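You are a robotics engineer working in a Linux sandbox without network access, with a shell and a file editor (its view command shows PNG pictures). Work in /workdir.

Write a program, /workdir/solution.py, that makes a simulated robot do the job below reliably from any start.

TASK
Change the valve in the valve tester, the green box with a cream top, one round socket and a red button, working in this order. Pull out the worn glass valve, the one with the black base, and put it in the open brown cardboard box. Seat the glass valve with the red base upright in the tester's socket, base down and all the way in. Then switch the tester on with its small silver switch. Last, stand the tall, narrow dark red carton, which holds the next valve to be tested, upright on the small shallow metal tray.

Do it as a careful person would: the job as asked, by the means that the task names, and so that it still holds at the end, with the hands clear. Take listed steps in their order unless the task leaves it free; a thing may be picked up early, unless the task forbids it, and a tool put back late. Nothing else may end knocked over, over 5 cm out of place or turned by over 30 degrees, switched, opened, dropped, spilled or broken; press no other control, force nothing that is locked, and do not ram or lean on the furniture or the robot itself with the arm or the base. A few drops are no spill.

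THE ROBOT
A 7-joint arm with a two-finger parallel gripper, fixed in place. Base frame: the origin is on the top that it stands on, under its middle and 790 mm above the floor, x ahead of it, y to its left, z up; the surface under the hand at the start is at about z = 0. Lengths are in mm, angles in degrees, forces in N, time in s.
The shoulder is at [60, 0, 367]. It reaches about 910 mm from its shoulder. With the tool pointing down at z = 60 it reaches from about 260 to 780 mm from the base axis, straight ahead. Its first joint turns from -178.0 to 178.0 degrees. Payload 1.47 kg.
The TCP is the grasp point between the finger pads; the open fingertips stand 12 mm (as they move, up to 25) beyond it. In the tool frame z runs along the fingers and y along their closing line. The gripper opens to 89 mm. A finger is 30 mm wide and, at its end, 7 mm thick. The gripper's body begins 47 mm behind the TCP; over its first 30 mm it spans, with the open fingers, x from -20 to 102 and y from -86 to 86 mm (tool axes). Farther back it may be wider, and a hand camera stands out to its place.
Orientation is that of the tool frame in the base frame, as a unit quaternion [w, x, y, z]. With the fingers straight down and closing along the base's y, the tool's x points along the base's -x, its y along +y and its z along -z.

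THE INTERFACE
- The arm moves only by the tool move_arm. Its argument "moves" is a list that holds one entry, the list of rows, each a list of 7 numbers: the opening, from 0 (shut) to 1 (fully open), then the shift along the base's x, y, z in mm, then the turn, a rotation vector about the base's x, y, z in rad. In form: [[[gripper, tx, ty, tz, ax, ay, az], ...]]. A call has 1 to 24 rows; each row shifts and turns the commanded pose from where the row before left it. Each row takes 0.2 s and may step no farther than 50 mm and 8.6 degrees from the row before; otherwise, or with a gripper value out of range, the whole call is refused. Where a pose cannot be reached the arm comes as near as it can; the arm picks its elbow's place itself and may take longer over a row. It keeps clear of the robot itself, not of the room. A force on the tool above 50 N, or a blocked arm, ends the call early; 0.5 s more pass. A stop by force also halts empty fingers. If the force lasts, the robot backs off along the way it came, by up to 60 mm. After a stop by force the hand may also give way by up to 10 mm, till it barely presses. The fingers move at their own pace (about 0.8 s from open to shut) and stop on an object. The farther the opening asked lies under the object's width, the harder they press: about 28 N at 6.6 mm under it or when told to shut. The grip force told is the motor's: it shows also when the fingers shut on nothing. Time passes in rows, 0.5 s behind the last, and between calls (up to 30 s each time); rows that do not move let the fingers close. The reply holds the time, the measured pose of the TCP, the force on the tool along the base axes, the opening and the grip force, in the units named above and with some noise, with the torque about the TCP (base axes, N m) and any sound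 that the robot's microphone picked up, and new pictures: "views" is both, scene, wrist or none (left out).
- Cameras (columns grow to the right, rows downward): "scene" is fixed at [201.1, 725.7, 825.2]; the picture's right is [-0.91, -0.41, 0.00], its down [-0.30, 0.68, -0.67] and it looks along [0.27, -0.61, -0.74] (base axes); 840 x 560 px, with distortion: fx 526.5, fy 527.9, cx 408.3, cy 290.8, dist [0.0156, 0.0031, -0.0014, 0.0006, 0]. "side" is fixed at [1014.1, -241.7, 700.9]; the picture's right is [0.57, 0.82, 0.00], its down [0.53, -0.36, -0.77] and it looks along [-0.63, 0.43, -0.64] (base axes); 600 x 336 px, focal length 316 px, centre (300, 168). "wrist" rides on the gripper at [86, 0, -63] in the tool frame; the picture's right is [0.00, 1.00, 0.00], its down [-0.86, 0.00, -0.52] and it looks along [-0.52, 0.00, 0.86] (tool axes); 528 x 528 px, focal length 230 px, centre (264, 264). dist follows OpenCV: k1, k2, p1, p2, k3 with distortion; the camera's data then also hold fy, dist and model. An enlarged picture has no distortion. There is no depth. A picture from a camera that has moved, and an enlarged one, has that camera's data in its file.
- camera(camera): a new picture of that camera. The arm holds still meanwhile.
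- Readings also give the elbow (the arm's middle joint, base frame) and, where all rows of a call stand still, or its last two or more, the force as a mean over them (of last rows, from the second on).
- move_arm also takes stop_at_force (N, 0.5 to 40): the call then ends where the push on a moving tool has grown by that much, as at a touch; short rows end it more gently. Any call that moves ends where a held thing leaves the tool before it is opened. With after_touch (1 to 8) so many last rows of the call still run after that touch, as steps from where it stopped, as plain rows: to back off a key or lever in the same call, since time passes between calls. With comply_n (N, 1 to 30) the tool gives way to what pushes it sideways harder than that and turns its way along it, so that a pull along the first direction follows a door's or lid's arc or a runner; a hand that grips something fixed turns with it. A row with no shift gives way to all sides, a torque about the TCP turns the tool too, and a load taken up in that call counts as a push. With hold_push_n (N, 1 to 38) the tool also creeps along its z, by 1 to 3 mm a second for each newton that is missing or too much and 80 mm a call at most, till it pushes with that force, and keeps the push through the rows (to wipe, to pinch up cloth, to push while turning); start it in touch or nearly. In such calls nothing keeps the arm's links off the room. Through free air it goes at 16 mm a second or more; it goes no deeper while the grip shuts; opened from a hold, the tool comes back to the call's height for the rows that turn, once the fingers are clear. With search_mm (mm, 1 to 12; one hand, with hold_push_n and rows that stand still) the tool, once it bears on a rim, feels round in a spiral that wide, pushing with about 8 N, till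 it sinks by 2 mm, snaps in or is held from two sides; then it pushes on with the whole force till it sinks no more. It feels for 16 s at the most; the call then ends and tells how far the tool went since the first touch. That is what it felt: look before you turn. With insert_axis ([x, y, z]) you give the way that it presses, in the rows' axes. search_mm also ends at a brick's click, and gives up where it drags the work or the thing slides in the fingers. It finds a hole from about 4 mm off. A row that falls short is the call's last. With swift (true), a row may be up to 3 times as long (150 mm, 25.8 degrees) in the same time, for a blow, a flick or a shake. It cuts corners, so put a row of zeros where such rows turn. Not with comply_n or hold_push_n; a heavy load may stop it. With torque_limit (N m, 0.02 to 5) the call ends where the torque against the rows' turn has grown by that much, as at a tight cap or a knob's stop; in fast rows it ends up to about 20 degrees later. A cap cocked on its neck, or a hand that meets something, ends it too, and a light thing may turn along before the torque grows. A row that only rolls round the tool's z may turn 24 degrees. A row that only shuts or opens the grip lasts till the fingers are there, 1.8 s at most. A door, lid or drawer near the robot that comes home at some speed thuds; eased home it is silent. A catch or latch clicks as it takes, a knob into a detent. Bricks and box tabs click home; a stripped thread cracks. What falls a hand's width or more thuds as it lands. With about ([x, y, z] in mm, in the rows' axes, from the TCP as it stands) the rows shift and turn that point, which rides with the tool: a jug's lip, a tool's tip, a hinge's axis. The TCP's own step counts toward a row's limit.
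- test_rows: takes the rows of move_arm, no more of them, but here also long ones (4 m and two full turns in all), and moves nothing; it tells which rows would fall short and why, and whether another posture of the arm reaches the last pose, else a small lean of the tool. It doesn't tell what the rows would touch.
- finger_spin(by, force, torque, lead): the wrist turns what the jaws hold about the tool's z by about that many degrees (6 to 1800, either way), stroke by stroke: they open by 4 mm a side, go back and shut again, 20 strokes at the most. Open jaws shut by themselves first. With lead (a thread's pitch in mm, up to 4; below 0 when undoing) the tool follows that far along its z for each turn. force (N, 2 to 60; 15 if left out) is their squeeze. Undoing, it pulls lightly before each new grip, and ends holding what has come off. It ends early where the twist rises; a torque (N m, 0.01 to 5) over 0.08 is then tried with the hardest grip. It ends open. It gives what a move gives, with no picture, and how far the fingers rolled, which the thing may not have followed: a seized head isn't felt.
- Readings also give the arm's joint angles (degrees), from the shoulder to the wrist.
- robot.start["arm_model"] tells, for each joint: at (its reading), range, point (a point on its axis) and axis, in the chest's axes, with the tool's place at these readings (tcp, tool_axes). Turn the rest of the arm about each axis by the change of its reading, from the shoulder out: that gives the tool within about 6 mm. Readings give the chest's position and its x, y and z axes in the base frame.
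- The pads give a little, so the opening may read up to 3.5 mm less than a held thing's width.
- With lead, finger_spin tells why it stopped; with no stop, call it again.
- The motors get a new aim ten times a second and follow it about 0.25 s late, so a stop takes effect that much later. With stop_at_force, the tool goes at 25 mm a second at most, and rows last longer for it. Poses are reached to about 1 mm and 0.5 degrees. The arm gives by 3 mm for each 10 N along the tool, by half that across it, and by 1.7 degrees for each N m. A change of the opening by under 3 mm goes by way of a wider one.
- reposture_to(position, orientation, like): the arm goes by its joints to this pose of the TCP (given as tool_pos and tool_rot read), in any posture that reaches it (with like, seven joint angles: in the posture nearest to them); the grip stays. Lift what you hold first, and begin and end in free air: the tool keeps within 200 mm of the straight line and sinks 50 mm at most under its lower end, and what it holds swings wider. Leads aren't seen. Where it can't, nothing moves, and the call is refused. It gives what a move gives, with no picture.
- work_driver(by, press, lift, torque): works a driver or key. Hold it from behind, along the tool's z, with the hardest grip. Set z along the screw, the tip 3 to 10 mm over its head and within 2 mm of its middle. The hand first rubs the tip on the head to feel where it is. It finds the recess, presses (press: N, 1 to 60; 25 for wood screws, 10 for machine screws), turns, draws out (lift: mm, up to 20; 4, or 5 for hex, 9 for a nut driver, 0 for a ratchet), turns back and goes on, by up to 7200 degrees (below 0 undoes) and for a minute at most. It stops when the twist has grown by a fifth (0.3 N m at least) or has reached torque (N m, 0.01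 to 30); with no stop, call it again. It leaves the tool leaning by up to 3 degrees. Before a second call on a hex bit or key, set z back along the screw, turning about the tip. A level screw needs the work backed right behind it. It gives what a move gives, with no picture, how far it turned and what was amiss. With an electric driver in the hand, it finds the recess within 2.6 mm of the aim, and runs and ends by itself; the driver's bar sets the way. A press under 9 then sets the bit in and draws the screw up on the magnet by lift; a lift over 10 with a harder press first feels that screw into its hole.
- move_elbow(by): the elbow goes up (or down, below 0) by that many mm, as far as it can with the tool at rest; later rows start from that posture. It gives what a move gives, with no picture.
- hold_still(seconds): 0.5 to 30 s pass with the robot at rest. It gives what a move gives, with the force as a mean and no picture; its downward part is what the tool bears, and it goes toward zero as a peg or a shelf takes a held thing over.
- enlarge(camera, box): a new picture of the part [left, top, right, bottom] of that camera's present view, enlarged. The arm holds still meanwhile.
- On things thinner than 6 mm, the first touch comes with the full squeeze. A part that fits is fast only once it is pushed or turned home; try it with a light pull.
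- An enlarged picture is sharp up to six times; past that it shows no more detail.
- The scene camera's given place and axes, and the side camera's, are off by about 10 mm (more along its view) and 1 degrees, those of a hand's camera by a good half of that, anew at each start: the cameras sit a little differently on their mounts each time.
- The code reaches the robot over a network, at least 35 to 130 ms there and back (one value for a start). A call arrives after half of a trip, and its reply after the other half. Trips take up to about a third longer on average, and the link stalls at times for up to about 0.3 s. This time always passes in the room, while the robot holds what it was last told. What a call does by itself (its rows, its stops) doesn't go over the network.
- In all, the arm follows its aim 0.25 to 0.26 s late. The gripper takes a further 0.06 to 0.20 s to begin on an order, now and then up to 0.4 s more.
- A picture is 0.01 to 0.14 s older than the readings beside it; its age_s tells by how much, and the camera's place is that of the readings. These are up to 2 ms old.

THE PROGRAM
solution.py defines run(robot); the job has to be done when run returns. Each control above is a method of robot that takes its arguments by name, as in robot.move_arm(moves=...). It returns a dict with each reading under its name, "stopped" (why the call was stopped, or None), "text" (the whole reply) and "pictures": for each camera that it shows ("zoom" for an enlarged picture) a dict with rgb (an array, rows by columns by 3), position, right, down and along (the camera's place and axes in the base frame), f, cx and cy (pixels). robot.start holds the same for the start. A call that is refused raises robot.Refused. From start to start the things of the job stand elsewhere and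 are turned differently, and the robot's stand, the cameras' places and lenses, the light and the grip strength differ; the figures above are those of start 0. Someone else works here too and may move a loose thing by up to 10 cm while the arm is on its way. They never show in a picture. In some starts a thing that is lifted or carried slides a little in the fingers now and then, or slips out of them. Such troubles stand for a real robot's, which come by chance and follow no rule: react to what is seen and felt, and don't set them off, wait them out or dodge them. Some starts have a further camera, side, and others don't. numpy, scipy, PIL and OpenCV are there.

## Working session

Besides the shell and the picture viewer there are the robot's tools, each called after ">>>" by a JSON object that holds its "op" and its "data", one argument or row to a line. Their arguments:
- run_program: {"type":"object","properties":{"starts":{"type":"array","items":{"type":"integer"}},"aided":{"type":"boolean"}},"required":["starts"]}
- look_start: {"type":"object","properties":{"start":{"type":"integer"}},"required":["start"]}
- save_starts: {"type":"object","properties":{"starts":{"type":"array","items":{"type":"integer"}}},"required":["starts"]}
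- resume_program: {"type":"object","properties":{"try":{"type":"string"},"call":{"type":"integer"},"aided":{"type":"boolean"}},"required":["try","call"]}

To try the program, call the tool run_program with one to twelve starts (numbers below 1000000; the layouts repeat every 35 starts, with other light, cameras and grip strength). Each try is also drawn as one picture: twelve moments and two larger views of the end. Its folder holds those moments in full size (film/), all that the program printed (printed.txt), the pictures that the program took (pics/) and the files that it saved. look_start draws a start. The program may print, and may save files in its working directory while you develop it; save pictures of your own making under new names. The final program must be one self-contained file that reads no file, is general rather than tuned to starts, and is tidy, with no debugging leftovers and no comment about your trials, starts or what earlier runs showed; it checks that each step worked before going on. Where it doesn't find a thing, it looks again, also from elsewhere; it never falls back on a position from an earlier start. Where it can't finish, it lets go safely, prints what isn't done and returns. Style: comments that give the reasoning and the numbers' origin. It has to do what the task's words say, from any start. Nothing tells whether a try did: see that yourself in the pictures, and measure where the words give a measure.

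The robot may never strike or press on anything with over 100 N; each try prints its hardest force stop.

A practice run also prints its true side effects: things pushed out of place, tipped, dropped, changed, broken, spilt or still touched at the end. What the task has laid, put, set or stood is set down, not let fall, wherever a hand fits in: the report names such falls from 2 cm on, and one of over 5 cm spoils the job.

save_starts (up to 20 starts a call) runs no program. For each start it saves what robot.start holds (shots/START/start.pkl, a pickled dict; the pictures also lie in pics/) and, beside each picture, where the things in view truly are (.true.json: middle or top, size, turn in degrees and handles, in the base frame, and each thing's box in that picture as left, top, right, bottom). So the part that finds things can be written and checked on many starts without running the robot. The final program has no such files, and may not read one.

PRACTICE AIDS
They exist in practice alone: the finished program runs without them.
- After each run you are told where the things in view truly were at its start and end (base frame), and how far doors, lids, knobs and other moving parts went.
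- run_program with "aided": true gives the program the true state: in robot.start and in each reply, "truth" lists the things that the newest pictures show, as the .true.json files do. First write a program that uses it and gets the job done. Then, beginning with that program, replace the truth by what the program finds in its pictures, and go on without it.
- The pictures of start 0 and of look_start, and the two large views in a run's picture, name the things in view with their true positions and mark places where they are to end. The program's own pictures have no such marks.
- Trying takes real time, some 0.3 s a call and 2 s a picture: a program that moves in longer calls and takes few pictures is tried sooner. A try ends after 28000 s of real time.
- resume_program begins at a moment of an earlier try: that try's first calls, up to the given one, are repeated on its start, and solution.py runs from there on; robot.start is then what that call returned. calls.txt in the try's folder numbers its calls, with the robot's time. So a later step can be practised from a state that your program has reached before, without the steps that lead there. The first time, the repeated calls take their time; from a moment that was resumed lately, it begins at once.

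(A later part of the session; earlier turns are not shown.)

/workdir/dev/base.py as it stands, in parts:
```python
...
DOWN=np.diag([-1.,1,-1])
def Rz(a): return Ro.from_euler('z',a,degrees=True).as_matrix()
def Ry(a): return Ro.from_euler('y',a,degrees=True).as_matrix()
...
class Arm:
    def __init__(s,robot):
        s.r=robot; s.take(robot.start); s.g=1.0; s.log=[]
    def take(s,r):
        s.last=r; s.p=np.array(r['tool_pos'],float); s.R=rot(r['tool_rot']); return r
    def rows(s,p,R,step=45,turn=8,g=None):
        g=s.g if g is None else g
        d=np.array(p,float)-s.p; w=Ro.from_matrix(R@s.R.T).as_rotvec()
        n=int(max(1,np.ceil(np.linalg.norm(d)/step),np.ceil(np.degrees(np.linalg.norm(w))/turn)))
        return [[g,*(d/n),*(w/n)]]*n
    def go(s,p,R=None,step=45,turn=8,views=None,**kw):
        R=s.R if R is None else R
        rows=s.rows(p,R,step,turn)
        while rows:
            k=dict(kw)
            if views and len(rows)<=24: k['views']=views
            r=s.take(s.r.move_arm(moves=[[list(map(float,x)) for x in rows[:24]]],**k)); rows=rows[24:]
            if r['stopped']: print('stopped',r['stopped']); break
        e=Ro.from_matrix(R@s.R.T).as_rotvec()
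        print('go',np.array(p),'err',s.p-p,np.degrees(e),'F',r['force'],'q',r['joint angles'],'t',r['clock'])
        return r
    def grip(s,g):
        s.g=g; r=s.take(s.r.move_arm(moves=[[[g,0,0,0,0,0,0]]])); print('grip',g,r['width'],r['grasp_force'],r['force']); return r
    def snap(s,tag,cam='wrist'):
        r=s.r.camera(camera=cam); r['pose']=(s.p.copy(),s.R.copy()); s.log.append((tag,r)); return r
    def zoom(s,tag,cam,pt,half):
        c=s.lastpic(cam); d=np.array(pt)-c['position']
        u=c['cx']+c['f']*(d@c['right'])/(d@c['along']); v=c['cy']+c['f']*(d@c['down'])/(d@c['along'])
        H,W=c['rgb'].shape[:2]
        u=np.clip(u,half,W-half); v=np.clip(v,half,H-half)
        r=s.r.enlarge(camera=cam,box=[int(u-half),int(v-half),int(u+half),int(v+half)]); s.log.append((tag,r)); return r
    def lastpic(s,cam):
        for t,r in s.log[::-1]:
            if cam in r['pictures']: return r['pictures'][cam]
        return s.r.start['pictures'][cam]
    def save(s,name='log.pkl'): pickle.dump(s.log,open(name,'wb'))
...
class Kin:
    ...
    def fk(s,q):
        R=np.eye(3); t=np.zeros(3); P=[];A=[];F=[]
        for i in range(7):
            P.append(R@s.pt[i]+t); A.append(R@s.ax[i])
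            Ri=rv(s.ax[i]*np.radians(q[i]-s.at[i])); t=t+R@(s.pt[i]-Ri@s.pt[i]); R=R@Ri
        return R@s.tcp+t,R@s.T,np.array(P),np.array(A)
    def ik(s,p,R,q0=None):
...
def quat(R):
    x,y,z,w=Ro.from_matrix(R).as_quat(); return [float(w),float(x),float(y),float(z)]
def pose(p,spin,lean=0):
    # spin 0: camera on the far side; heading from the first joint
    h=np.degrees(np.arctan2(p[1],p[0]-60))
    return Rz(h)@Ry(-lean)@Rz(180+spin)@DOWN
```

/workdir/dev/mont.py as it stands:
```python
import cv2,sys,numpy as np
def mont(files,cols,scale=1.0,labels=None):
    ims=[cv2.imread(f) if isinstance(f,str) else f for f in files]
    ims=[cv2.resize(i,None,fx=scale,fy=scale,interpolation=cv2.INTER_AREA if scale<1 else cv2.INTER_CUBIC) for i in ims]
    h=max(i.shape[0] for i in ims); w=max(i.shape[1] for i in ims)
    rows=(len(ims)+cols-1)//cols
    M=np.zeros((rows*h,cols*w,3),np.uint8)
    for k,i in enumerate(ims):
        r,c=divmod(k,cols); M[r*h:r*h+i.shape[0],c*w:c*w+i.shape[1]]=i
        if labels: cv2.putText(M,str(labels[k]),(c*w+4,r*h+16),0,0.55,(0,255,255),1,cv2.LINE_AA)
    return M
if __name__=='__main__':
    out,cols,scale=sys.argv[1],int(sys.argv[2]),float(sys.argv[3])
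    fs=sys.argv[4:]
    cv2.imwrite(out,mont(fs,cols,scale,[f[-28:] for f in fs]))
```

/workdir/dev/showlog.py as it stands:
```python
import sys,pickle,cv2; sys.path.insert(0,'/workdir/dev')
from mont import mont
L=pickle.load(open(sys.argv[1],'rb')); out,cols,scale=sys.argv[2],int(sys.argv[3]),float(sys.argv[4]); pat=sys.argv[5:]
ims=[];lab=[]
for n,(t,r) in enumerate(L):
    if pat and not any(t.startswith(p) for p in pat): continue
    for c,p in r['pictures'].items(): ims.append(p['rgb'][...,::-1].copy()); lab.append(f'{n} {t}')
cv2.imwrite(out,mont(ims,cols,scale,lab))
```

View /workdir/tmp/m1.png

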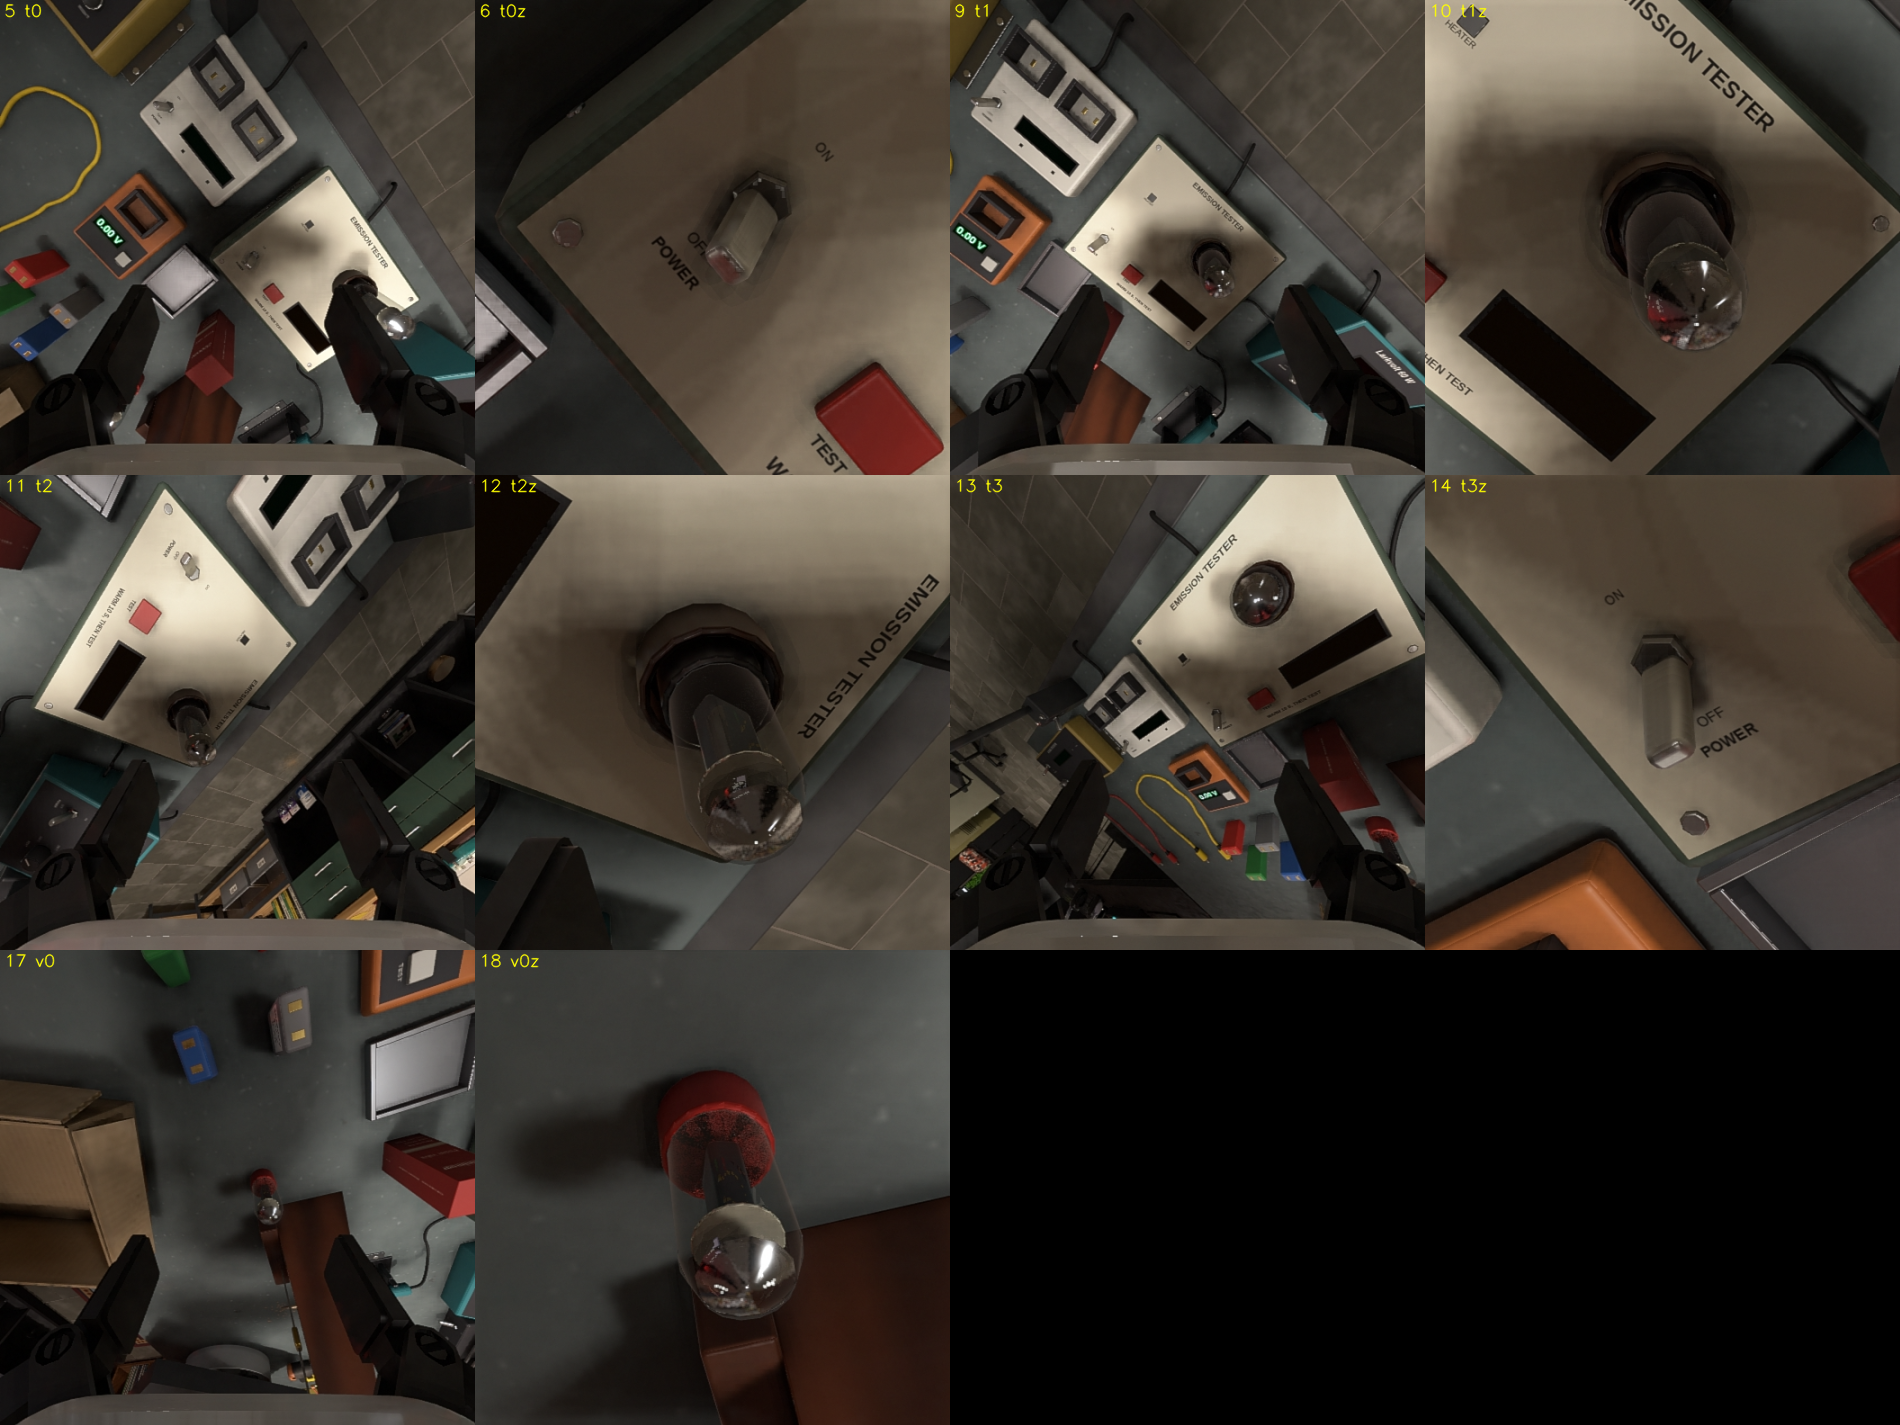

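View /workdir/tmp/m2.png

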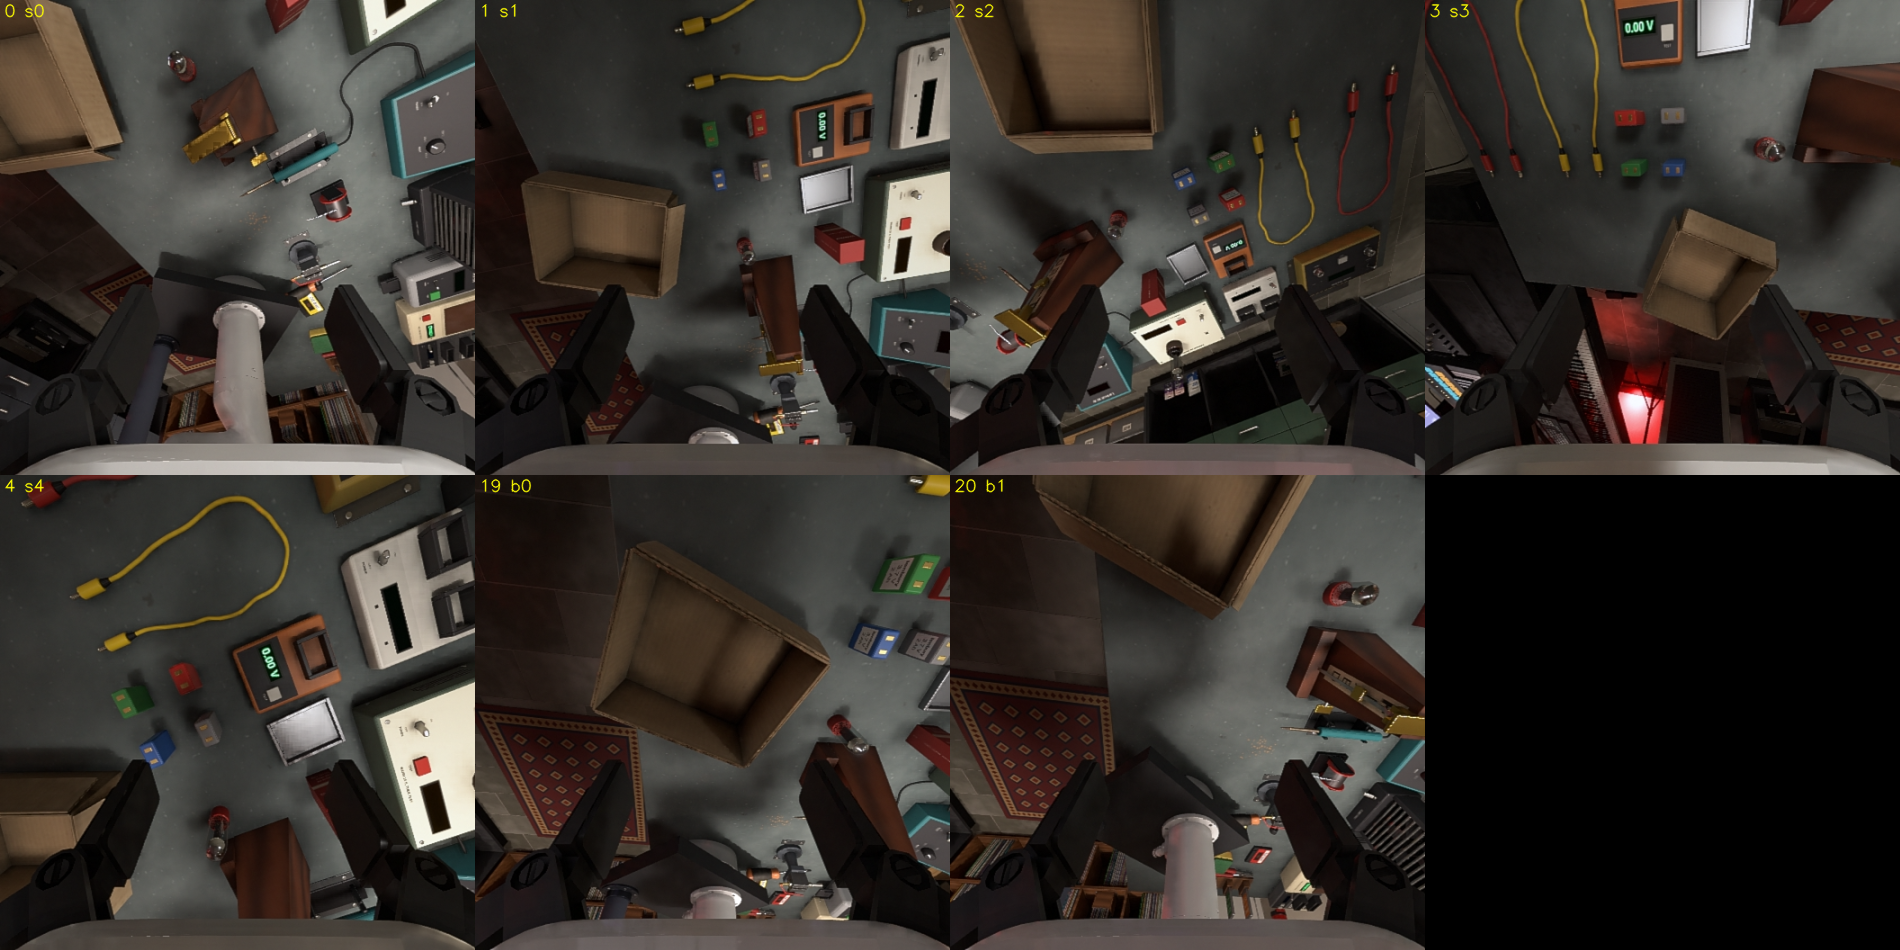

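```bash
cd /workdir; python3 - <<'E'
s=open('dev/base.py').read()
s=s.replace("s.r=robot; s.take(robot.start); s.g=1.0; s.log=[]","s.r=robot; s.take(robot.start); s.g=1.0; s.log=[]; s.sync()")
s=s.replace("    def rows(s,p,R,step=45","    def sync(s): s.cp=s.p.copy(); s.cR=s.R.copy()\n    def rows(s,p,R,step=45")
s=s.replace("d=np.array(p,float)-s.p; w=Ro.from_matrix(R@s.R.T).as_rotvec()","d=np.array(p,float)-s.cp; w=Ro.from_matrix(R@s.cR.T).as_rotvec()")
s=s.replace("R=s.R if R is None else R\n        rows=s.rows(p,R,step,turn)","R=s.cR if R is None else R\n        rows=s.rows(p,R,step,turn); s.cp=np.array(p,float); s.cR=R")
s=s.replace("if r['stopped']: print('stopped',r['stopped']); break","if r['stopped']: print('stopped',r['stopped']); s.sync(); break")
s=s.replace("'t',r['clock'])\n        return r","'w',r['width'],'t',r['clock'],r.get('sound',''))\n        return r")
open('dev/base.py','w').write(s)
E
cat > solution.py <<'E'
import sys; sys.path.insert(0,'/workdir/dev')
from base import *
def run(robot):
    a=Arm(robot); k=Kin(robot.start); t0=time.time()
    def go(p,sp,l,**kw): return a.go(p,pose(p,sp,l),**kw)
    def still(tag):
        r=a.take(robot.move_arm(moves=[[[a.g,0,0,0,0,0,0]]*2],views='wrist')); a.log.append((tag,r)); w=r['pictures']['wrist']
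        print(tag,'err',a.p-a.cp,'cam',a.R.T@(w['position']-a.p),r['force']); return r
    def gz(tag,half=110):
        a.zoom(tag,'scene',a.p-a.R[:,2]*60,half); a.log[-1][1]['pose']=(a.p,a.R); a.log[-1][1]['q']=a.last['joint angles']
    p=np.array([400,100,380.]); R=pose(p,0,0); q,e=k.ik(p,R)
    r=a.take(robot.reposture_to(position=list(p),orientation=quat(R),like=list(map(float,q)))); a.sync()
    go([600,250,150+100],0,0); still('s'); gz('g0',140)
    go([600,250,150+100],-70,0); still('s'); gz('g1',140)
    a.grip(0.35); gz('g2',140)
    a.grip(0); still('s');  gz('g3',140)
    a.grip(0.65)
    go([680,200,200],0,20); go([732,-53,200],0,20); still('t'); 
    a.snap('arm','scene'); a.log[-1][1]['q']=a.last['joint angles']
    go([732,-53,114],0,20,step=20); still('t')
    a.grip(0); still('held'); print(a.last['text'])
    for i in range(8): a.go(a.cp+[0,0,2.5])
    a.go(a.cp+[0,0,20]); still('held'); a.zoom('heldz','wrist',a.p-[0,0,30],80)
    print([t for t in a.last['truth'] if t['name']=='power valve'],a.p)
    a.go([732,-53,100],stop_at_force=8); print(a.last['text'])
    a.go(a.cp-[0,0,3]); a.go(a.cp-[0,0,2]); still('x'); print([t for t in a.last['truth'] if t['name']=='power valve'],a.p)
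    for i in range(8): a.go(a.cp+[0,0,2])
    a.go(a.cp+[0,0,20]);
    a.go([732,-47,150]); a.go([732,-47,100],stop_at_force=4); print(a.last['text'])
    a.go([732,-53,190])
    go([660,200,200],0,20); go([406,449,200],0,20); still('box')
    go([406,449,70],0,20,step=25); a.go([406,449,45],stop_at_force=3); print(a.last['text'])
    a.grip(0.6); a.go([406,449,200]); still('box'); print([t for t in a.last['truth'] if t['name']=='power valve'])
    go([660,200,200],0,20); go([732,-53,180],0,20); still('empty'); a.zoom('emptyz','wrist',[732,-53,70],60)
    a.grip(0)
    d=np.array([.7071,-.7071,0]); R=Rz(45)@Ry(-15)@Rz(180)@DOWN
    tip=np.array([757,64,71.])-30*d; p=tip-25*R[:,2]
    a.go(p+[0,0,50],R); a.go(p,R,step=15); still('sw'); a.zoom('swz','scene',tip,47)
    for i in range(14):
        r=a.go(a.cp+2.5*d,stop_at_force=10)
        if 'sound' in r['text']: print(r['text'])
        if r['stopped']: break
    still('sw'); a.zoom('swz','scene',tip,47)
    a.go(a.cp-8*d); a.go(a.cp+[0,0,100]); a.grip(1); go([740,0,200],0,20); still('on'); a.zoom('onz','wrist',[740,10,60],110)
    a.save(); print('real',time.time()-t0)
E
```

```text
(no output)
```

>>> {"op": "run_program", "data": {
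  "starts": [0],
  "aided": true
}}

```text
start 0: the program ran to its end; ended at 101 s after 87 calls; force stops 0; side effects: none; picture: runs/005_start0/film.png
truly, at the start (base frame, mm): power valve middle [732.0, -53.0, 105.0], turned -45.0 degrees; mailing carton middle [406.0, 449.0, 50.0], turned -66.0 degrees; power valve middle [515.0, 224.0, 41.0], turned -153.0 degrees; valve tester socket top [732.0, -53.0, 63.0], turned -135.0 degrees; valve tester power switch middle [753.0, 68.0, 72.0], turned to -0.0 degrees (shut 0.0, open 50.0); boxed power valve middle [625.0, 99.0, 48.0], turned 45.0 degrees; parts tray middle [691.0, 161.0, 7.0], turned -42.0 degrees; metronome pendulum catch middle [446.0, 148.0, 202.0], turned to -0.0 degrees (shut 0.0, open 70.0); soldering station heat knob middle [527.0, -209.0, 62.0], turned to 0.0 degrees (shut 0.0, open 270.0); jack plug with its wire hooked on middle [235.0, -128.0, 88.0], turned -135.0 degrees; soldering iron middle [412.0, 13.0, 43.0], turned -135.0 degrees; fume extractor fan wheel middle [432.0, -346.0, 115.0], turned to 0.0 degrees (shut 0.0, open 360.0); soldering station power switch middle [577.0, -155.0, 64.0], turned to -0.0 degrees (shut 0.0, open 50.0); solder wire dispenser middle [371.0, -102.0, 31.0], turned -135.0 degrees; metronome pendulum middle [440.0, 154.0, 131.0], turned to 0.0 degrees (shut -28.0, open 28.0); spring vice sprung jaw middle [218.0, -135.0, 77.0], slid to 0.5 (shut 0.0, open 16.0)
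truly, at the end (base frame, mm): power valve middle [405.0, 448.0, 47.0], turned 13.0 degrees; mailing carton middle [406.0, 449.0, 50.0], turned -66.0 degrees; power valve middle [515.0, 224.0, 41.0], turned -153.0 degrees; valve tester socket top [732.0, -53.0, 63.0], turned -136.0 degrees; valve tester power switch middle [762.0, 60.0, 72.0], turned to 50.0 degrees (shut 0.0, open 50.0); boxed power valve middle [625.0, 99.0, 48.0], turned 45.0 degrees; parts tray middle [691.0, 161.0, 7.0], turned -42.0 degrees; valve tester test button middle [716.0, 36.0, 63.0], slid to -0.0 (shut 0.0, open 2.0); valve tester middle [736.0, -14.0, 39.0], turned -136.0 degrees; valve tester cord middle [831.0, -101.0, 9.0]; soldering iron cord middle [581.0, -77.0, 11.0]; soldering station power switch middle [577.0, -155.0, 64.0], turned to -0.0 degrees (shut 0.0, open 50.0); pack charger middle [898.0, 121.0, 24.0], turned -135.0 degrees; battery meter test button middle [724.0, 229.0, 29.0], slid to -0.0 (shut 0.0, open 2.0); battery meter middle [764.0, 227.0, 22.0], turned -135.0 degrees; pack charger power switch middle [907.0, 182.0, 42.0], turned to -0.0 degrees (shut 0.0, open 50.0)
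truly, parts that move: valve tester power switch turns from 0 (shut) to 50 (open) degrees: -0 at the start, -0 to 50 on the way, 50 at the end; metronome pendulum catch turns from 0 (shut) to 70 (open) degrees: -0 at the start, -0 to -0 on the way, -0 at the end; soldering station heat knob turns from 0 (shut) to 270 (open) degrees: 0 at the start, 0 to 0 on the way, 0 at the end; fume extractor fan wheel turns from 0 (shut) to 360 (open) degrees: 0 at the start, 0 to 0 on the way, 0 at the end; soldering station power switch turns from 0 (shut) to 50 (open) degrees: -0 at the start, -0 to -0 on the way, -0 at the end; metronome pendulum turns from -28 (shut) to 28 (open) degrees: 0 at the start, 0 to 0 on the way, 0 at the end; spring vice sprung jaw slides from 0 (shut) to 16 (open) mm: 0.5 at the start, 0.5 to 0.5 on the way, 0.5 at the end; metronome winding key turns from 0 (shut) to 360 (open) degrees: -0 at the start, -0 to -0 on the way, -0 at the end
, 0.4] q [-9.6, 53.4, 17.7, 83.4, -6.1, 33.9, -40.6] w 0.1 t 84.2 
go [738.28  73.57  95.15] err [ 1.12  0.53 -1.35] [-0.22 -0.02 -0.24] F [0.5, 0.0, 0.2] q [-9.6, 53.7, 17.8, 82.9, -6.0, 34.2, -40.8] w 0.1 t 85.0 
go [740.05  71.8   95.15] err [ 0.65  0.7  -0.15] [-0.22 -0.02 -0.24] F [0.1, 0.1, -0.4] q [-9.7, 53.9, 17.8, 82.4, -6.0, 34.5, -40.9] w 0.1 t 85.8 
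go [741.82  70.03  95.15] err [ 0.78  0.67 -0.25] [-0.26  0.08 -0.23] F [-0.6, -0.5, 0.3] q [-9.8, 54.2, 17.8, 81.8, -6.0, 34.8, -41.1] w 0.1 t 86.7 
go [743.59  68.26  95.15] err [ 0.91  0.84 -0.15] [-0.26  0.08 -0.23] F [0.9, 0.6, 0.0] q [-9.9, 54.5, 17.8, 81.2, -6.0, 35.1, -41.3] w 0.1 t 87.5 
go [745.35  66.5   95.15] err [ 1.25  0.4  -0.25] [-0.26  0.08 -0.23] F [-0.1, -0.1, -0.5] q [-10.0, 54.9, 17.8, 80.4, -6.0, 35.5, -41.5] w 0.1 t 88.3 
go [747.12  64.73  95.15] err [0.48 1.37 0.05] [-0.22 -0.02 -0.24] F [-3.2, 0.4, 1.0] q [-10.0, 55.1, 17.8, 79.9, -6.0, 35.9, -41.6] w 0.1 t 89.1 
go [748.89  62.96  95.15] err [-1.19  3.04  0.05] [-0.23 -0.28 -0.26] F [-5.5, 2.0, 3.0] q [-10.0, 55.3, 17.9, 79.6, -5.9, 36.3, -41.8] w 0.1 t 89.9 
go [750.66  61.19  95.15] err [-2.86  4.81  0.15] [-0.43 -0.61 -0.52] F [-10.3, 4.2, 4.9] q [-10.1, 55.5, 18.0, 79.1, -5.9, 36.9, -42.0] w 0.1 t 90.7 
go [752.42  59.42  95.15] err [-4.52  6.48  0.15] [-0.43 -0.61 -0.52] F [-13.8, 5.6, 6.8] q [-10.2, 55.6, 18.1, 79.0, -5.8, 37.0, -42.1] w 0.1 t 91.5 
go [754.19  57.66  95.15] err [-6.19  8.24  0.15] [-0.6  -0.8  -0.56] F [-19.0, 6.8, 9.0] q [-10.2, 55.7, 18.1, 78.6, -5.8, 37.5, -42.2] w 0.1 t 92.4 
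stopped stopped in row 1: the force on the tool changed by as much as was asked; the commanded pose now lies on the row's line, as far along as the tool got
go [755.96  55.89  95.15] err [-7.76  9.01 -0.45] [-0.47 -0.25 -0.39] F [-0.6, -0.2, -0.9] q [-10.2, 55.4, 17.9, 79.3, -5.9, 36.4, -42.0] w 0.1 t 93.4 
sw err [-0.1  0.4 -0.7] cam [ 87.03   0.1  -63.09] [-0.1, 1.0, -0.2]
go [742.54  70.56  94.7 ] err [-0.54  0.34  0.  ] [ 0.54  0.23 -0.04] F [0.1, 0.1, -0.1] q [-9.6, 54.1, 17.6, 81.8, -6.2, 34.9, -41.1] w 0.1 t 95.5 
go [742.54  70.56 194.7 ] err [ 1.36  0.24 -0.3 ] [ 0.64  0.27 -0.02] F [0.5, 0.2, 0.5] q [-10.7, 44.5, 19.3, 81.2, -4.5, 45.0, -40.5] w 0.1 t 96.9 
grip 1 89.1 0.1 [0.1, 0.3, -0.4]
go [740   0 200] err [-1.   0.7  0.1] [ 0.43 -0.08  0.19] F [0.0, -0.2, 0.4] q [-1.6, 36.0, 2.1, 95.1, -3.3, 29.0, 2.5] w 89.1 t 100.3 
on err [-0.9  0.2  0.1] cam [ 87.12  -0.32 -63.41] [0.4, 0.1, 0.2]
real 288.88787031173706
```

```bash
cd /workdir; cut -c1-260 runs/005_start0/printed.txt | sed 's/ q \[[^]]*\]//' | head -105; python3 dev/showlog.py runs/005_start0/log.pkl tmp/m1.png 4 0.9 g held sw empty on
```

```text
go [600 250 250] err [ 0.3 -0.5  0.3] [ 0.38 -0.15  0.13] F [0.4, -0.2, 0.6] w 88.7 t 6.7 
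s err [ 0.  -0.6 -0.5] cam [ 87.36  -0.06 -63.86] [0.3, -0.7, 0.0]
go [600 250 250] err [-0.2 -0.1 -0.8] [ 0.06 -0.15  0.13] F [-0.8, -0.8, 0.1] w 88.7 t 11.0 
s err [-0.1 -0.2 -0.7] cam [ 86.36  -1.07 -63.86] [0.2, -0.7, 0.4]
grip 0.35 30.8 0.0 [-0.3, -0.1, -1.1]
grip 0 0.0 22.6 [-0.9, 0.6, 0.3]
s err [-0.1 -0.2 -0.7] cam [ 86.36  -1.07 -63.86] [0.6, -0.1, -0.3]
grip 0.65 57.5 0.1 [1.7, 0.1, 0.7]
go [680 200 200] err [ 0.5  0.3 -0.7] [ 0.36 -0.01 -0.05] F [0.4, 1.1, 0.2] w 57.5 t 19.9 
go [732 -53 200] err [ 3.  -0.8 -0.7] [ 0.24 -0.07  0.07] F [-0.1, -0.9, -0.6] w 57.5 t 22.5 
t err [ 2.8 -3.1 -0.7] cam [ 87.11  -0.54 -63.49] [-0.5, 0.2, -0.2]
go [732 -53 114] err [ 1.8 -0.9 -0.3] [ 0.24 -0.07  0.07] F [0.3, 0.0, 0.4] w 57.5 t 26.1 
t err [ 1.3 -0.7 -0.8] cam [ 87.06  -0.43 -63.61] [0.4, 0.1, 0.4]
grip 0 28.3 28.1 [-0.4, 0.4, -0.7]
held err [ 1.3 -0.7 -0.7] cam [ 87.06  -0.43 -63.61] [-0.8, -0.5, 0.4]
clock: 29.3
tool_pos: [733.3, -53.7, 113.3]
tool_rot: [0.009, 0.984, -0.039, 0.173]
force: [-0.8, -0.5, 0.4]
mean force: [0.13, 0.49, 0.37]
ft_torque: [0.02, -0.01, 0.01]
width: 28.3
grasp_force: 28.1
joint angles: [-4.5, 45.0, -0.1, 96.0, -0.4, 19.1, 0.3]
elbow: [305.4, -22.6, 534.8]
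joints allow a turn about the tool's z of: [210.0, -210.0]
chest position: [0.1, -0.2, 366.9]
chest axes: [[1.0, 0.0, 0.0], [0.0, 1.0, 0.0], [0.0, 0.0, 1.0]]
go [732.  -53.  116.5] err [ 0.8 -0.6 -0.3] [ 0.24 -0.07  0.07] F [-0.1, 0.9, -0.7] w 28.3 t 30.1 
go [732. -53. 119.] err [ 1.3 -0.8 -0.4] [ 0.24 -0.07  0.07] F [0.4, -0.3, -0.1] w 28.3 t 31.0 
go [732.  -53.  121.5] err [ 1.  -0.7 -1. ] [ 0.24 -0.07  0.07] F [-1.1, -0.4, -0.3] w 28.3 t 31.8 
go [732. -53. 124.] err [-0.2 -1.1 -0.2] [ 0.12 -0.17  0.05] F [0.6, 0.8, -0.6] w 28.3 t 32.6 
go [732.  -53.  126.5] err [ 0.3 -1.  -0.7] [ 0.24 -0.07  0.07] F [-0.2, -0.2, 0.8] w 28.3 t 33.4 
go [732. -53. 129.] err [ 0.7 -1.1 -1.2] [ 0.24 -0.07  0.07] F [-0.1, 0.2, -0.8] w 28.3 t 34.2 
go [732.  -53.  131.5] err [ 0.7 -1.2 -0.6] [ 0.24 -0.07  0.07] F [0.6, 0.4, -0.3] w 28.3 t 35.0 
go [732. -53. 134.] err [ 0.6 -1.  -0.3] [ 0.24 -0.07  0.07] F [-0.9, 0.8, 0.6] w 28.3 t 35.9 
go [732. -53. 154.] err [-0.8 -1.  -1.6] [ 0.24 -0.07  0.07] F [0.1, 0.1, -0.9] w 28.3 t 36.8 
held err [-0.7 -1.  -1.5] cam [ 87.13  -0.34 -63.48] [-0.6, 0.0, -0.4]
[{'name': 'power valve', 'centre': [730.0, -54.0, 144.0], 'size': [31.0, 31.0, 81.0], 'yaw': -44.0, 'tilt': 0, 'foot_top_z': [103.0, 184.0]}, {'name': 'power valve', 'centre': [515.0, 224.0, 41.0], 'size': [31.0, 31.0, 81.0], 'yaw': -153.0, 'tilt': 0, 'foot_to
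stopped stopped in row 2: the force on the tool changed by as much as was asked; the commanded pose now lies on the row's line, as far along as the tool got
go [732 -53 100] err [ 1.2 -1.4 13.3] [ 0.24 -0.07  0.07] F [-0.7, 0.3, 0.7] w 28.3 t 40.8 
clock: 40.8
tool_pos: [733.2, -54.4, 113.3]
tool_rot: [0.009, 0.984, -0.039, 0.173]
force: [-0.7, 0.3, 0.7]
ft_torque: [0.04, 0.01, 0.01]
width: 28.3
grasp_force: 27.9
joint angles: [-4.5, 45.0, -0.1, 96.0, -0.3, 19.1, 0.2]
elbow: [304.0, -16.9, 538.2]
joints allow a turn about the tool's z of: [210.0, -210.0]
chest position: [0.1, -0.2, 366.9]
chest axes: [[1.0, 0.0, 0.0], [0.0, 1.0, 0.0], [0.0, 0.0, 1.0]]
stopped in row 2: the force on the tool changed by as much as was asked; the commanded pose now lies on the row's line, as far along as the tool got
go [733.2 -54.4 110.3] err [-0.2 -0.1  3. ] [-0.11  0.   -0.02] F [-1.6, -0.3, 4.4] w 28.3 t 41.6 
go [733.2 -54.4 108.3] err [ 0.3 -0.3  4.9] [-0.11  0.   -0.02] F [-0.2, -0.3, 6.5] w 28.3 t 42.5 
x err [ 0.4 -0.2  4.9] cam [ 86.86  -0.2  -63.67] [-0.3, -0.4, 6.4]
[{'name': 'power valve', 'centre': [732.0, -55.0, 104.0], 'size': [31.0, 31.0, 81.0], 'yaw': -44.0, 'tilt': 0, 'foot_top_z': [64.0, 145.0]}, {'name': 'power valve', 'centre': [515.0, 224.0, 41.0], 'size': [31.0, 31.0, 81.0], 'yaw': -153.0, 'tilt': 0, 'foot_top
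go [733.2 -54.4 110.3] err [ 0.4 -0.2  3. ] [ 0.    0.11 -0.  ] F [0.5, 0.2, 3.7] w 28.3 t 44.3 
go [733.2 -54.4 112.3] err [ 0.5 -0.3  1. ] [-0.   -0.11  0.  ] F [-1.5, -0.1, 2.0] w 28.3 t 45.1 
go [733.2 -54.4 114.3] err [-0.5 -0.2 -0.6] [-0.   -0.11  0.  ] F [0.2, 0.2, -0.2] w 28.3 t 46.1 
go [733.2 -54.4 116.3] err [-0.3 -0.2 -0.3] [-0.   -0.11  0.  ] F [-0.3, 0.0, 0.1] w 28.3 t 46.9 
go [733.2 -54.4 118.3] err [-0.4 -0.2 -0.5] [-0.   -0.11  0.  ] F [0.1, -0.3, -0.6] w 28.3 t 47.7 
go [733.2 -54.4 120.3] err [-0.4 -0.1 -0.8] [-0.   -0.11  0.  ] F [-0.2, 0.2, 0.4] w 28.3 t 48.5 
go [733.2 -54.4 122.3] err [-0.6 -0.1 -1. ] [-0.   -0.11  0.  ] F [0.8, 0.2, 0.8] w 28.3 t 49.3 
go [733.2 -54.4 124.3] err [-0.7 -0.3 -0.5] [-0.   -0.11  0.  ] F [0.3, 0.4, -0.6] w 27.9 t 50.1 
go [733.2 -54.4 144.3] err [-0.6  0.4  0.1] [-0.   -0.11  0.  ] F [-0.2, 0.4, -0.7] w 28.4 t 51.1 
go [732 -47 150] err [ 0.  -0.2  0.6] [-0.   -0.11  0.  ] F [0.4, 0.2, -0.2] w 28.4 t 51.9 
stopped stopped in row 2: the force on the tool changed by as much as was asked; the commanded pose now lies on the row's line, as far along as the tool got
go [732 -47 100] err [-0.6  0.  27.6] [-0.   -0.11  0.  ] F [0.4, 0.3, 0.8] w 28.4 t 53.9 
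clock: 53.9
tool_pos: [731.4, -47.0, 127.6]
tool_rot: [0.009, 0.984, -0.039, 0.172]
force: [0.4, 0.3, 0.8]
ft_torque: [-0.04, -0.01, 0.01]
width: 28.4
grasp_force: 28.0
joint angles: [-3.6, 42.9, -0.4, 97.1, -0.4, 20.2, 1.0]
elbow: [298.6, -15.7, 547.5]
joints allow a turn about the tool's z of: [210.0, -210.0]
chest position: [0.1, -0.2, 366.9]
chest axes: [[1.0, 0.0, 0.0], [0.0, 1.0, 0.0], [0.0, 0.0, 1.0]]
stopped in row 2: the force on the tool changed by as much as was asked; the commanded pose now lies on the row's line, as far along as the tool got
go [732 -53 190] err [-1.6 -0.1  1.5] [0. 0. 0.] F [-0.6, 0.1, -0.5] w 28.0 t 55.0 
go [660 200 200] err [-0.7  0.6  0.3] [-0.27  0.03  0.04] F [0.0, 0.1, -0.6] w 28.7 t 57.6 
go [406 449 200] err [-2.6  0.4  1.3] [-0.25 -0.08 -0.11] F [-0.7, 0.3, -0.9] w 28.0 t 60.0 
box err [-2.2  0.5  0.9] cam [ 87.49   0.33 -63.63] [-0.1, -0.5, 0.4]
go [406 449  70] err [-0.7  0.5  0. ] [-0.26 -0.11  0.04] F [-0.4, 0.2, -1.2] w 28.0 t 63.6 
stopped stopped in row 1: the force on the tool changed by as much as was asked; the commanded pose now lies on the row's line, as far along as the tool got
go [406 449  45] err [-0.6 -0.2 10.4] [-0.17 -0.07  0.16] F [-0.5, -0.3, 0.6] w 28.0 t 65.2 
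clock: 65.2
tool_pos: [405.4, 448.8, 55.4]
tool_rot: [-0.078, 0.884, 0.433, 0.156]
force: [-0.5, -0.3, 0.6]
ft_torque: [-0.01, 0.04, 0.0]
width: 28.0
grasp_force: 27.8
joint angles: [46.7, 39.6, 2.3, 120.8, -24.0, -0.5, 19.9]
elbow: [213.5, 167.8, 557.2]
joints allow a turn about the tool's z of: [230.0, -230.0]
chest position: [0.1, -0.2, 366.9]
chest axes: [[1.0, 0.0, 0.0], [0.0, 1.0, 0.0], [0.0, 0.0, 1.0]]
stopped in row 1: the force on the tool changed by as much as was asked; the commanded pose now lies on the row's line, as far along as the tool got
grip 0.6 53.2 0.0 [0.6, -0.3, -0.3]
go [406 449 200] err [-0.1 -1.  -0.7] [-0.03 -0.14 -0.13] F [0.0, -0.4, 0.5] w 53.2 t 67.8 
```

View /workdir/tmp/m1.png

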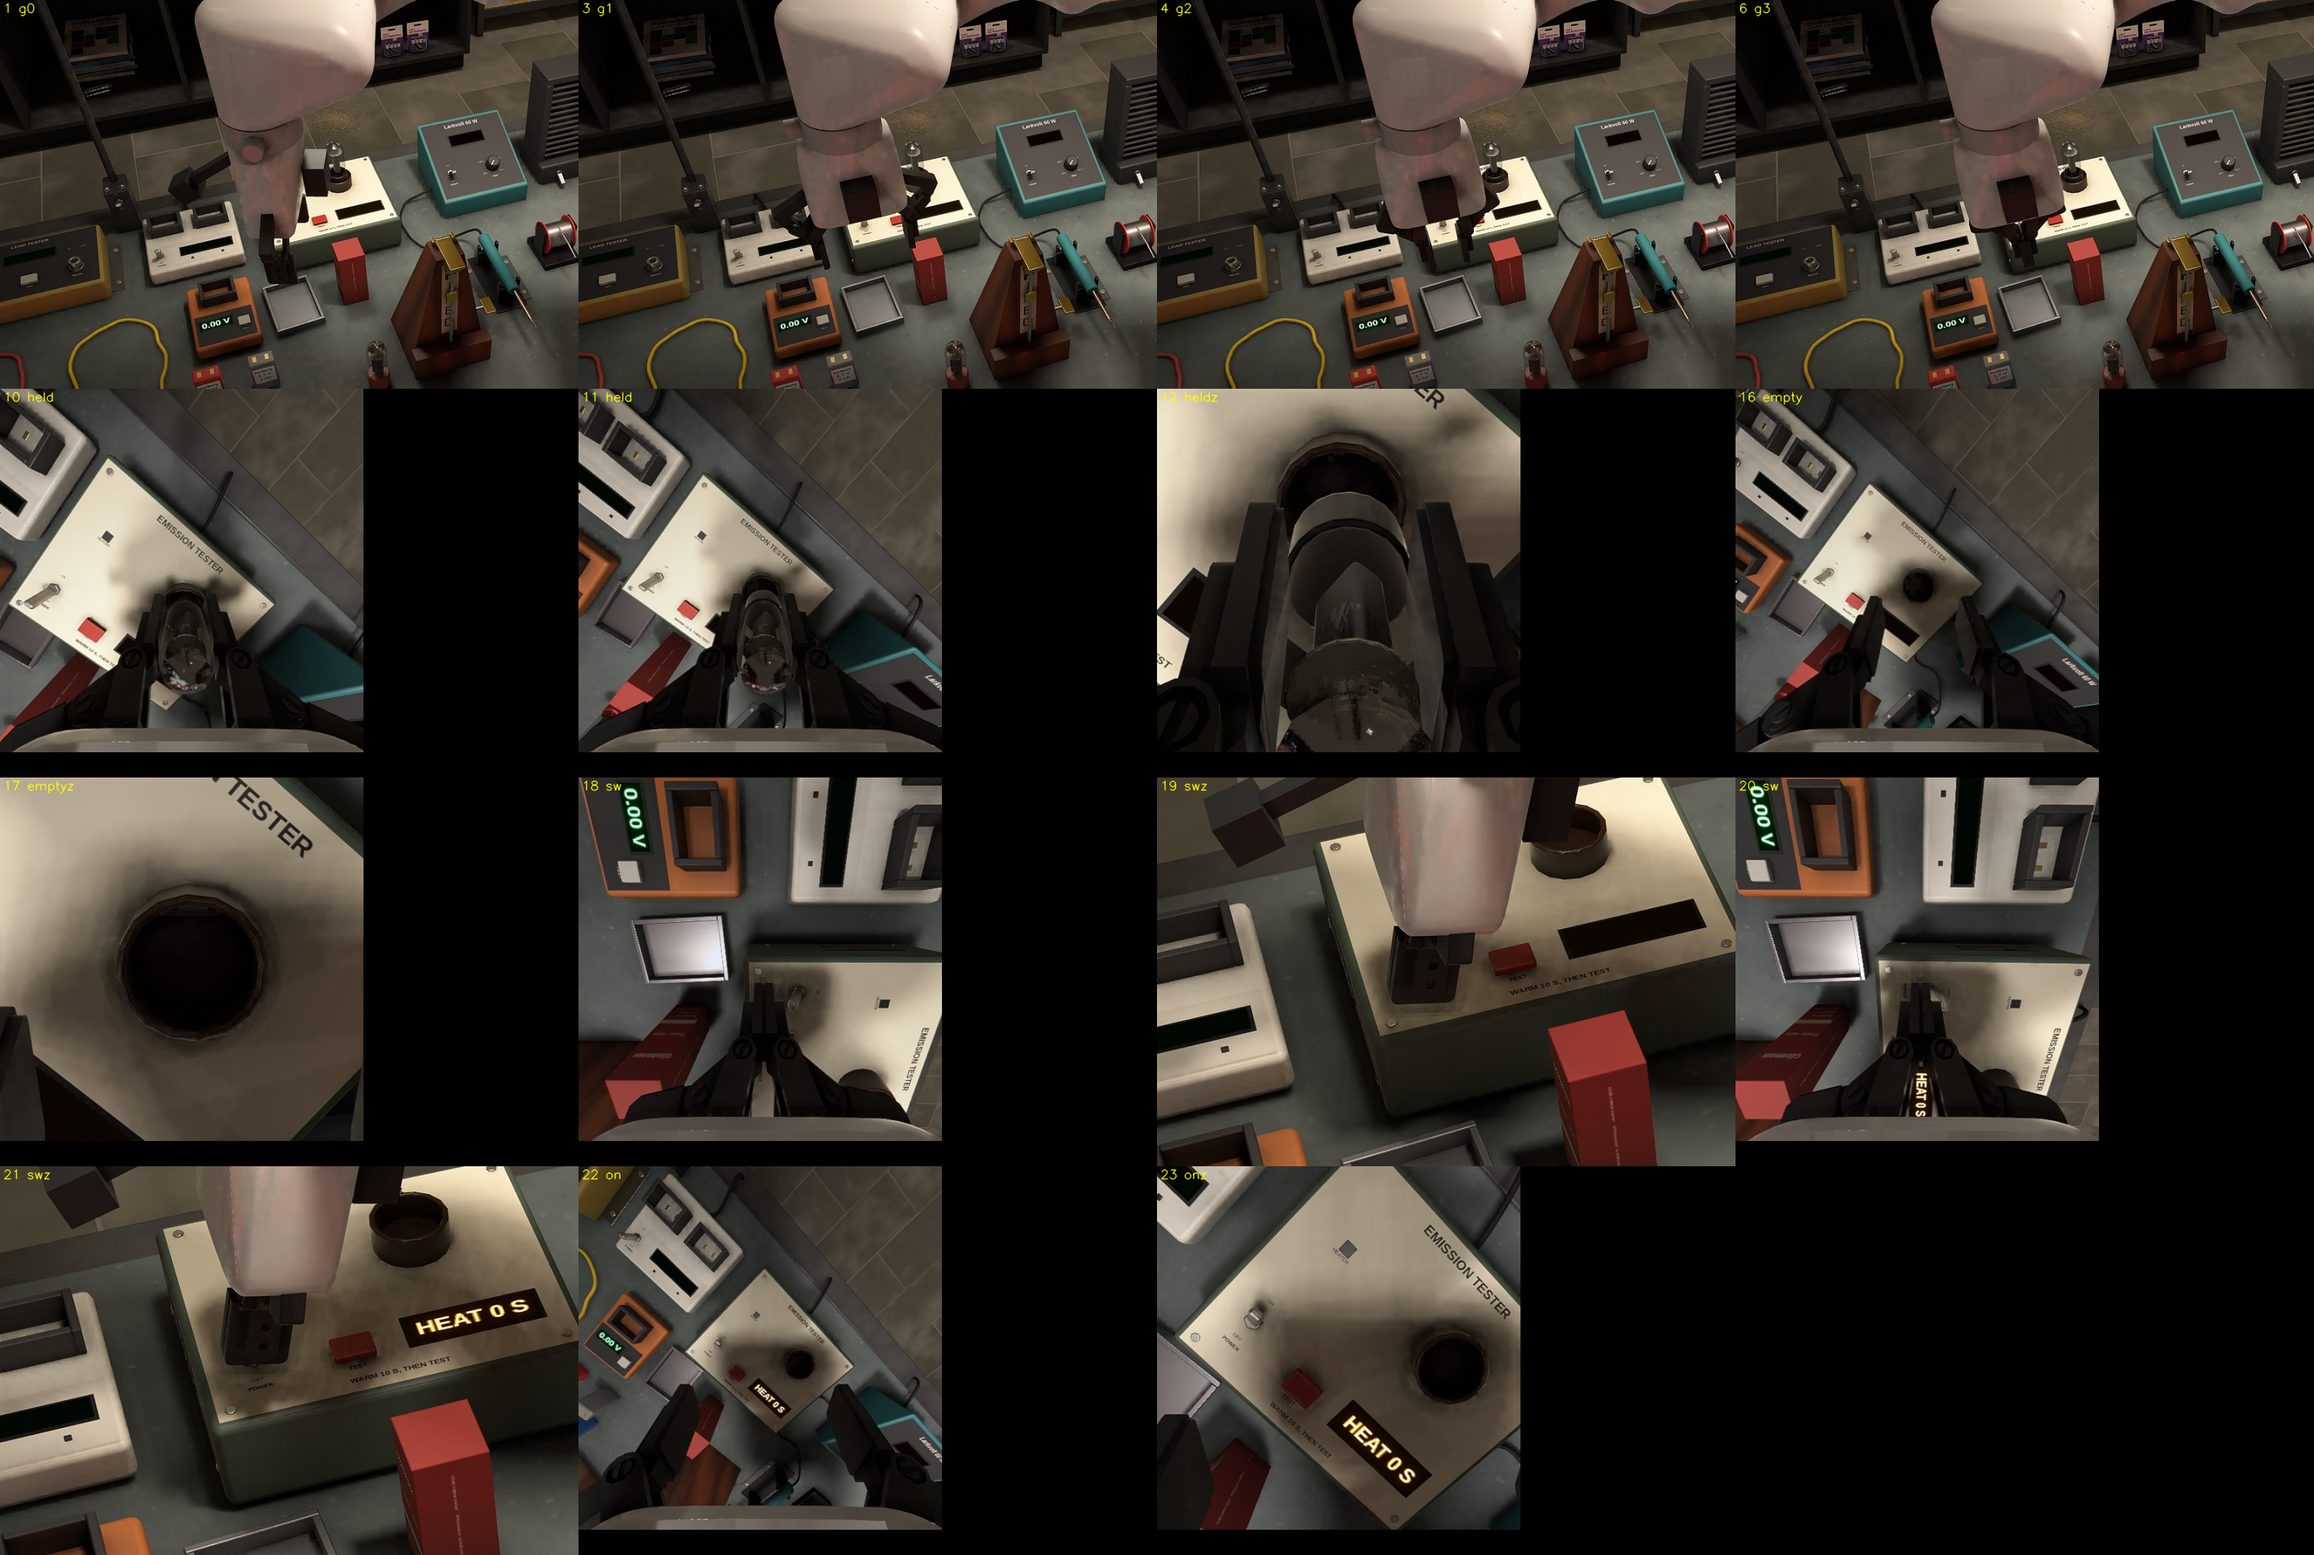

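```bash
cd /workdir; cat > dev/hand.py <<'E'
import sys; sys.path.insert(0,'/workdir/dev')
from base import *; import cv2; from mont import mont
s=pickle.load(open('/workdir/shots/0/start.pkl','rb')); k=Kin(s)
def proj(c,P):
    d=np.atleast_2d(P)-c['position']; z=d@c['along']
    return np.stack([c['cx']+c['f']*(d@c['right'])/z,c['cy']+c['f']*(d@c['down'])/z],-1),z
def hand(op):
    w=op/2; tip=25-13*(op/89)**3; S=[]
    for sy in (-1,1):
        for x in (-11,0,11):
            for z in (tip-4,tip-14,tip-26): S.append((x,sy*(w+4),z,4.5))
        for x in (-7,7): S.append((x,sy*(w+12),tip-34,9)); S.append((x,sy*(w+18),tip-52,14))
        S.append((0,sy*(w*.9+30),-62,18))
    for y in (-30,0,30):
        S+= [(0,y,-68,23),(0,y*.9,-98,31),(0,y*.6,-128,38)]
    S+=[(-50,0,-98,30),(88,0,-66,22),(68,0,-100,16),(0,0,-165,44),(0,0,-210,44),(0,0,-250,46)]
    return np.array(S,float)
def arm(q):
    t,T,P,A=k.fk(q); S=[]
    S+=[(*((P[5]+P[6]+(-T[:,2])*97)/2),48),(*P[5],52)]
    for d in (60,120,180,240,300): S.append((*(P[5]-A[4]*d),50))
    S.append((*P[3],60))
    return np.array(S)
L=pickle.load(open('/workdir/runs/005_start0/log.pkl','rb')); ims=[]
def draw(c,q,op,sc=1,off=(0,0)):
    t,T,P,A=k.fk(q); H=hand(op); S=np.r_[np.c_[H[:,:3]@T.T+t,H[:,3]],arm(q)]
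    im=cv2.resize(c['rgb'][...,::-1].copy(),None,fx=sc,fy=sc); im=(255*(im/255.)**.6).astype(np.uint8)
    uv,z=proj(c,S[:,:3])
    for (u,v),zz,r in zip(uv,z,S[:,3]):
        if zz>50: cv2.circle(im,(int(u*sc+off[0]),int(v*sc+off[1])),int(sc*r*c['f']/zz),(0,255,0),1)
    ims.append(im)
for (t,r),op in zip([x for x in L if x[0][0]=='g'],(89,89,31,0)): draw(r['pictures']['zoom'],r['q'],op)
ims.pop()
for i,c in ((15,'scene'),(6,'side'),(16,'side')):
    s=pickle.load(open(f'/workdir/shots/{i}/start.pkl','rb')); draw(s['pictures'][c],s['joint angles'],89,1 if c=='scene' else 1.4)
cv2.imwrite('/workdir/tmp/m1.png',mont(ims,2))
E
python3 dev/hand.py
```

```text
(no output)
```

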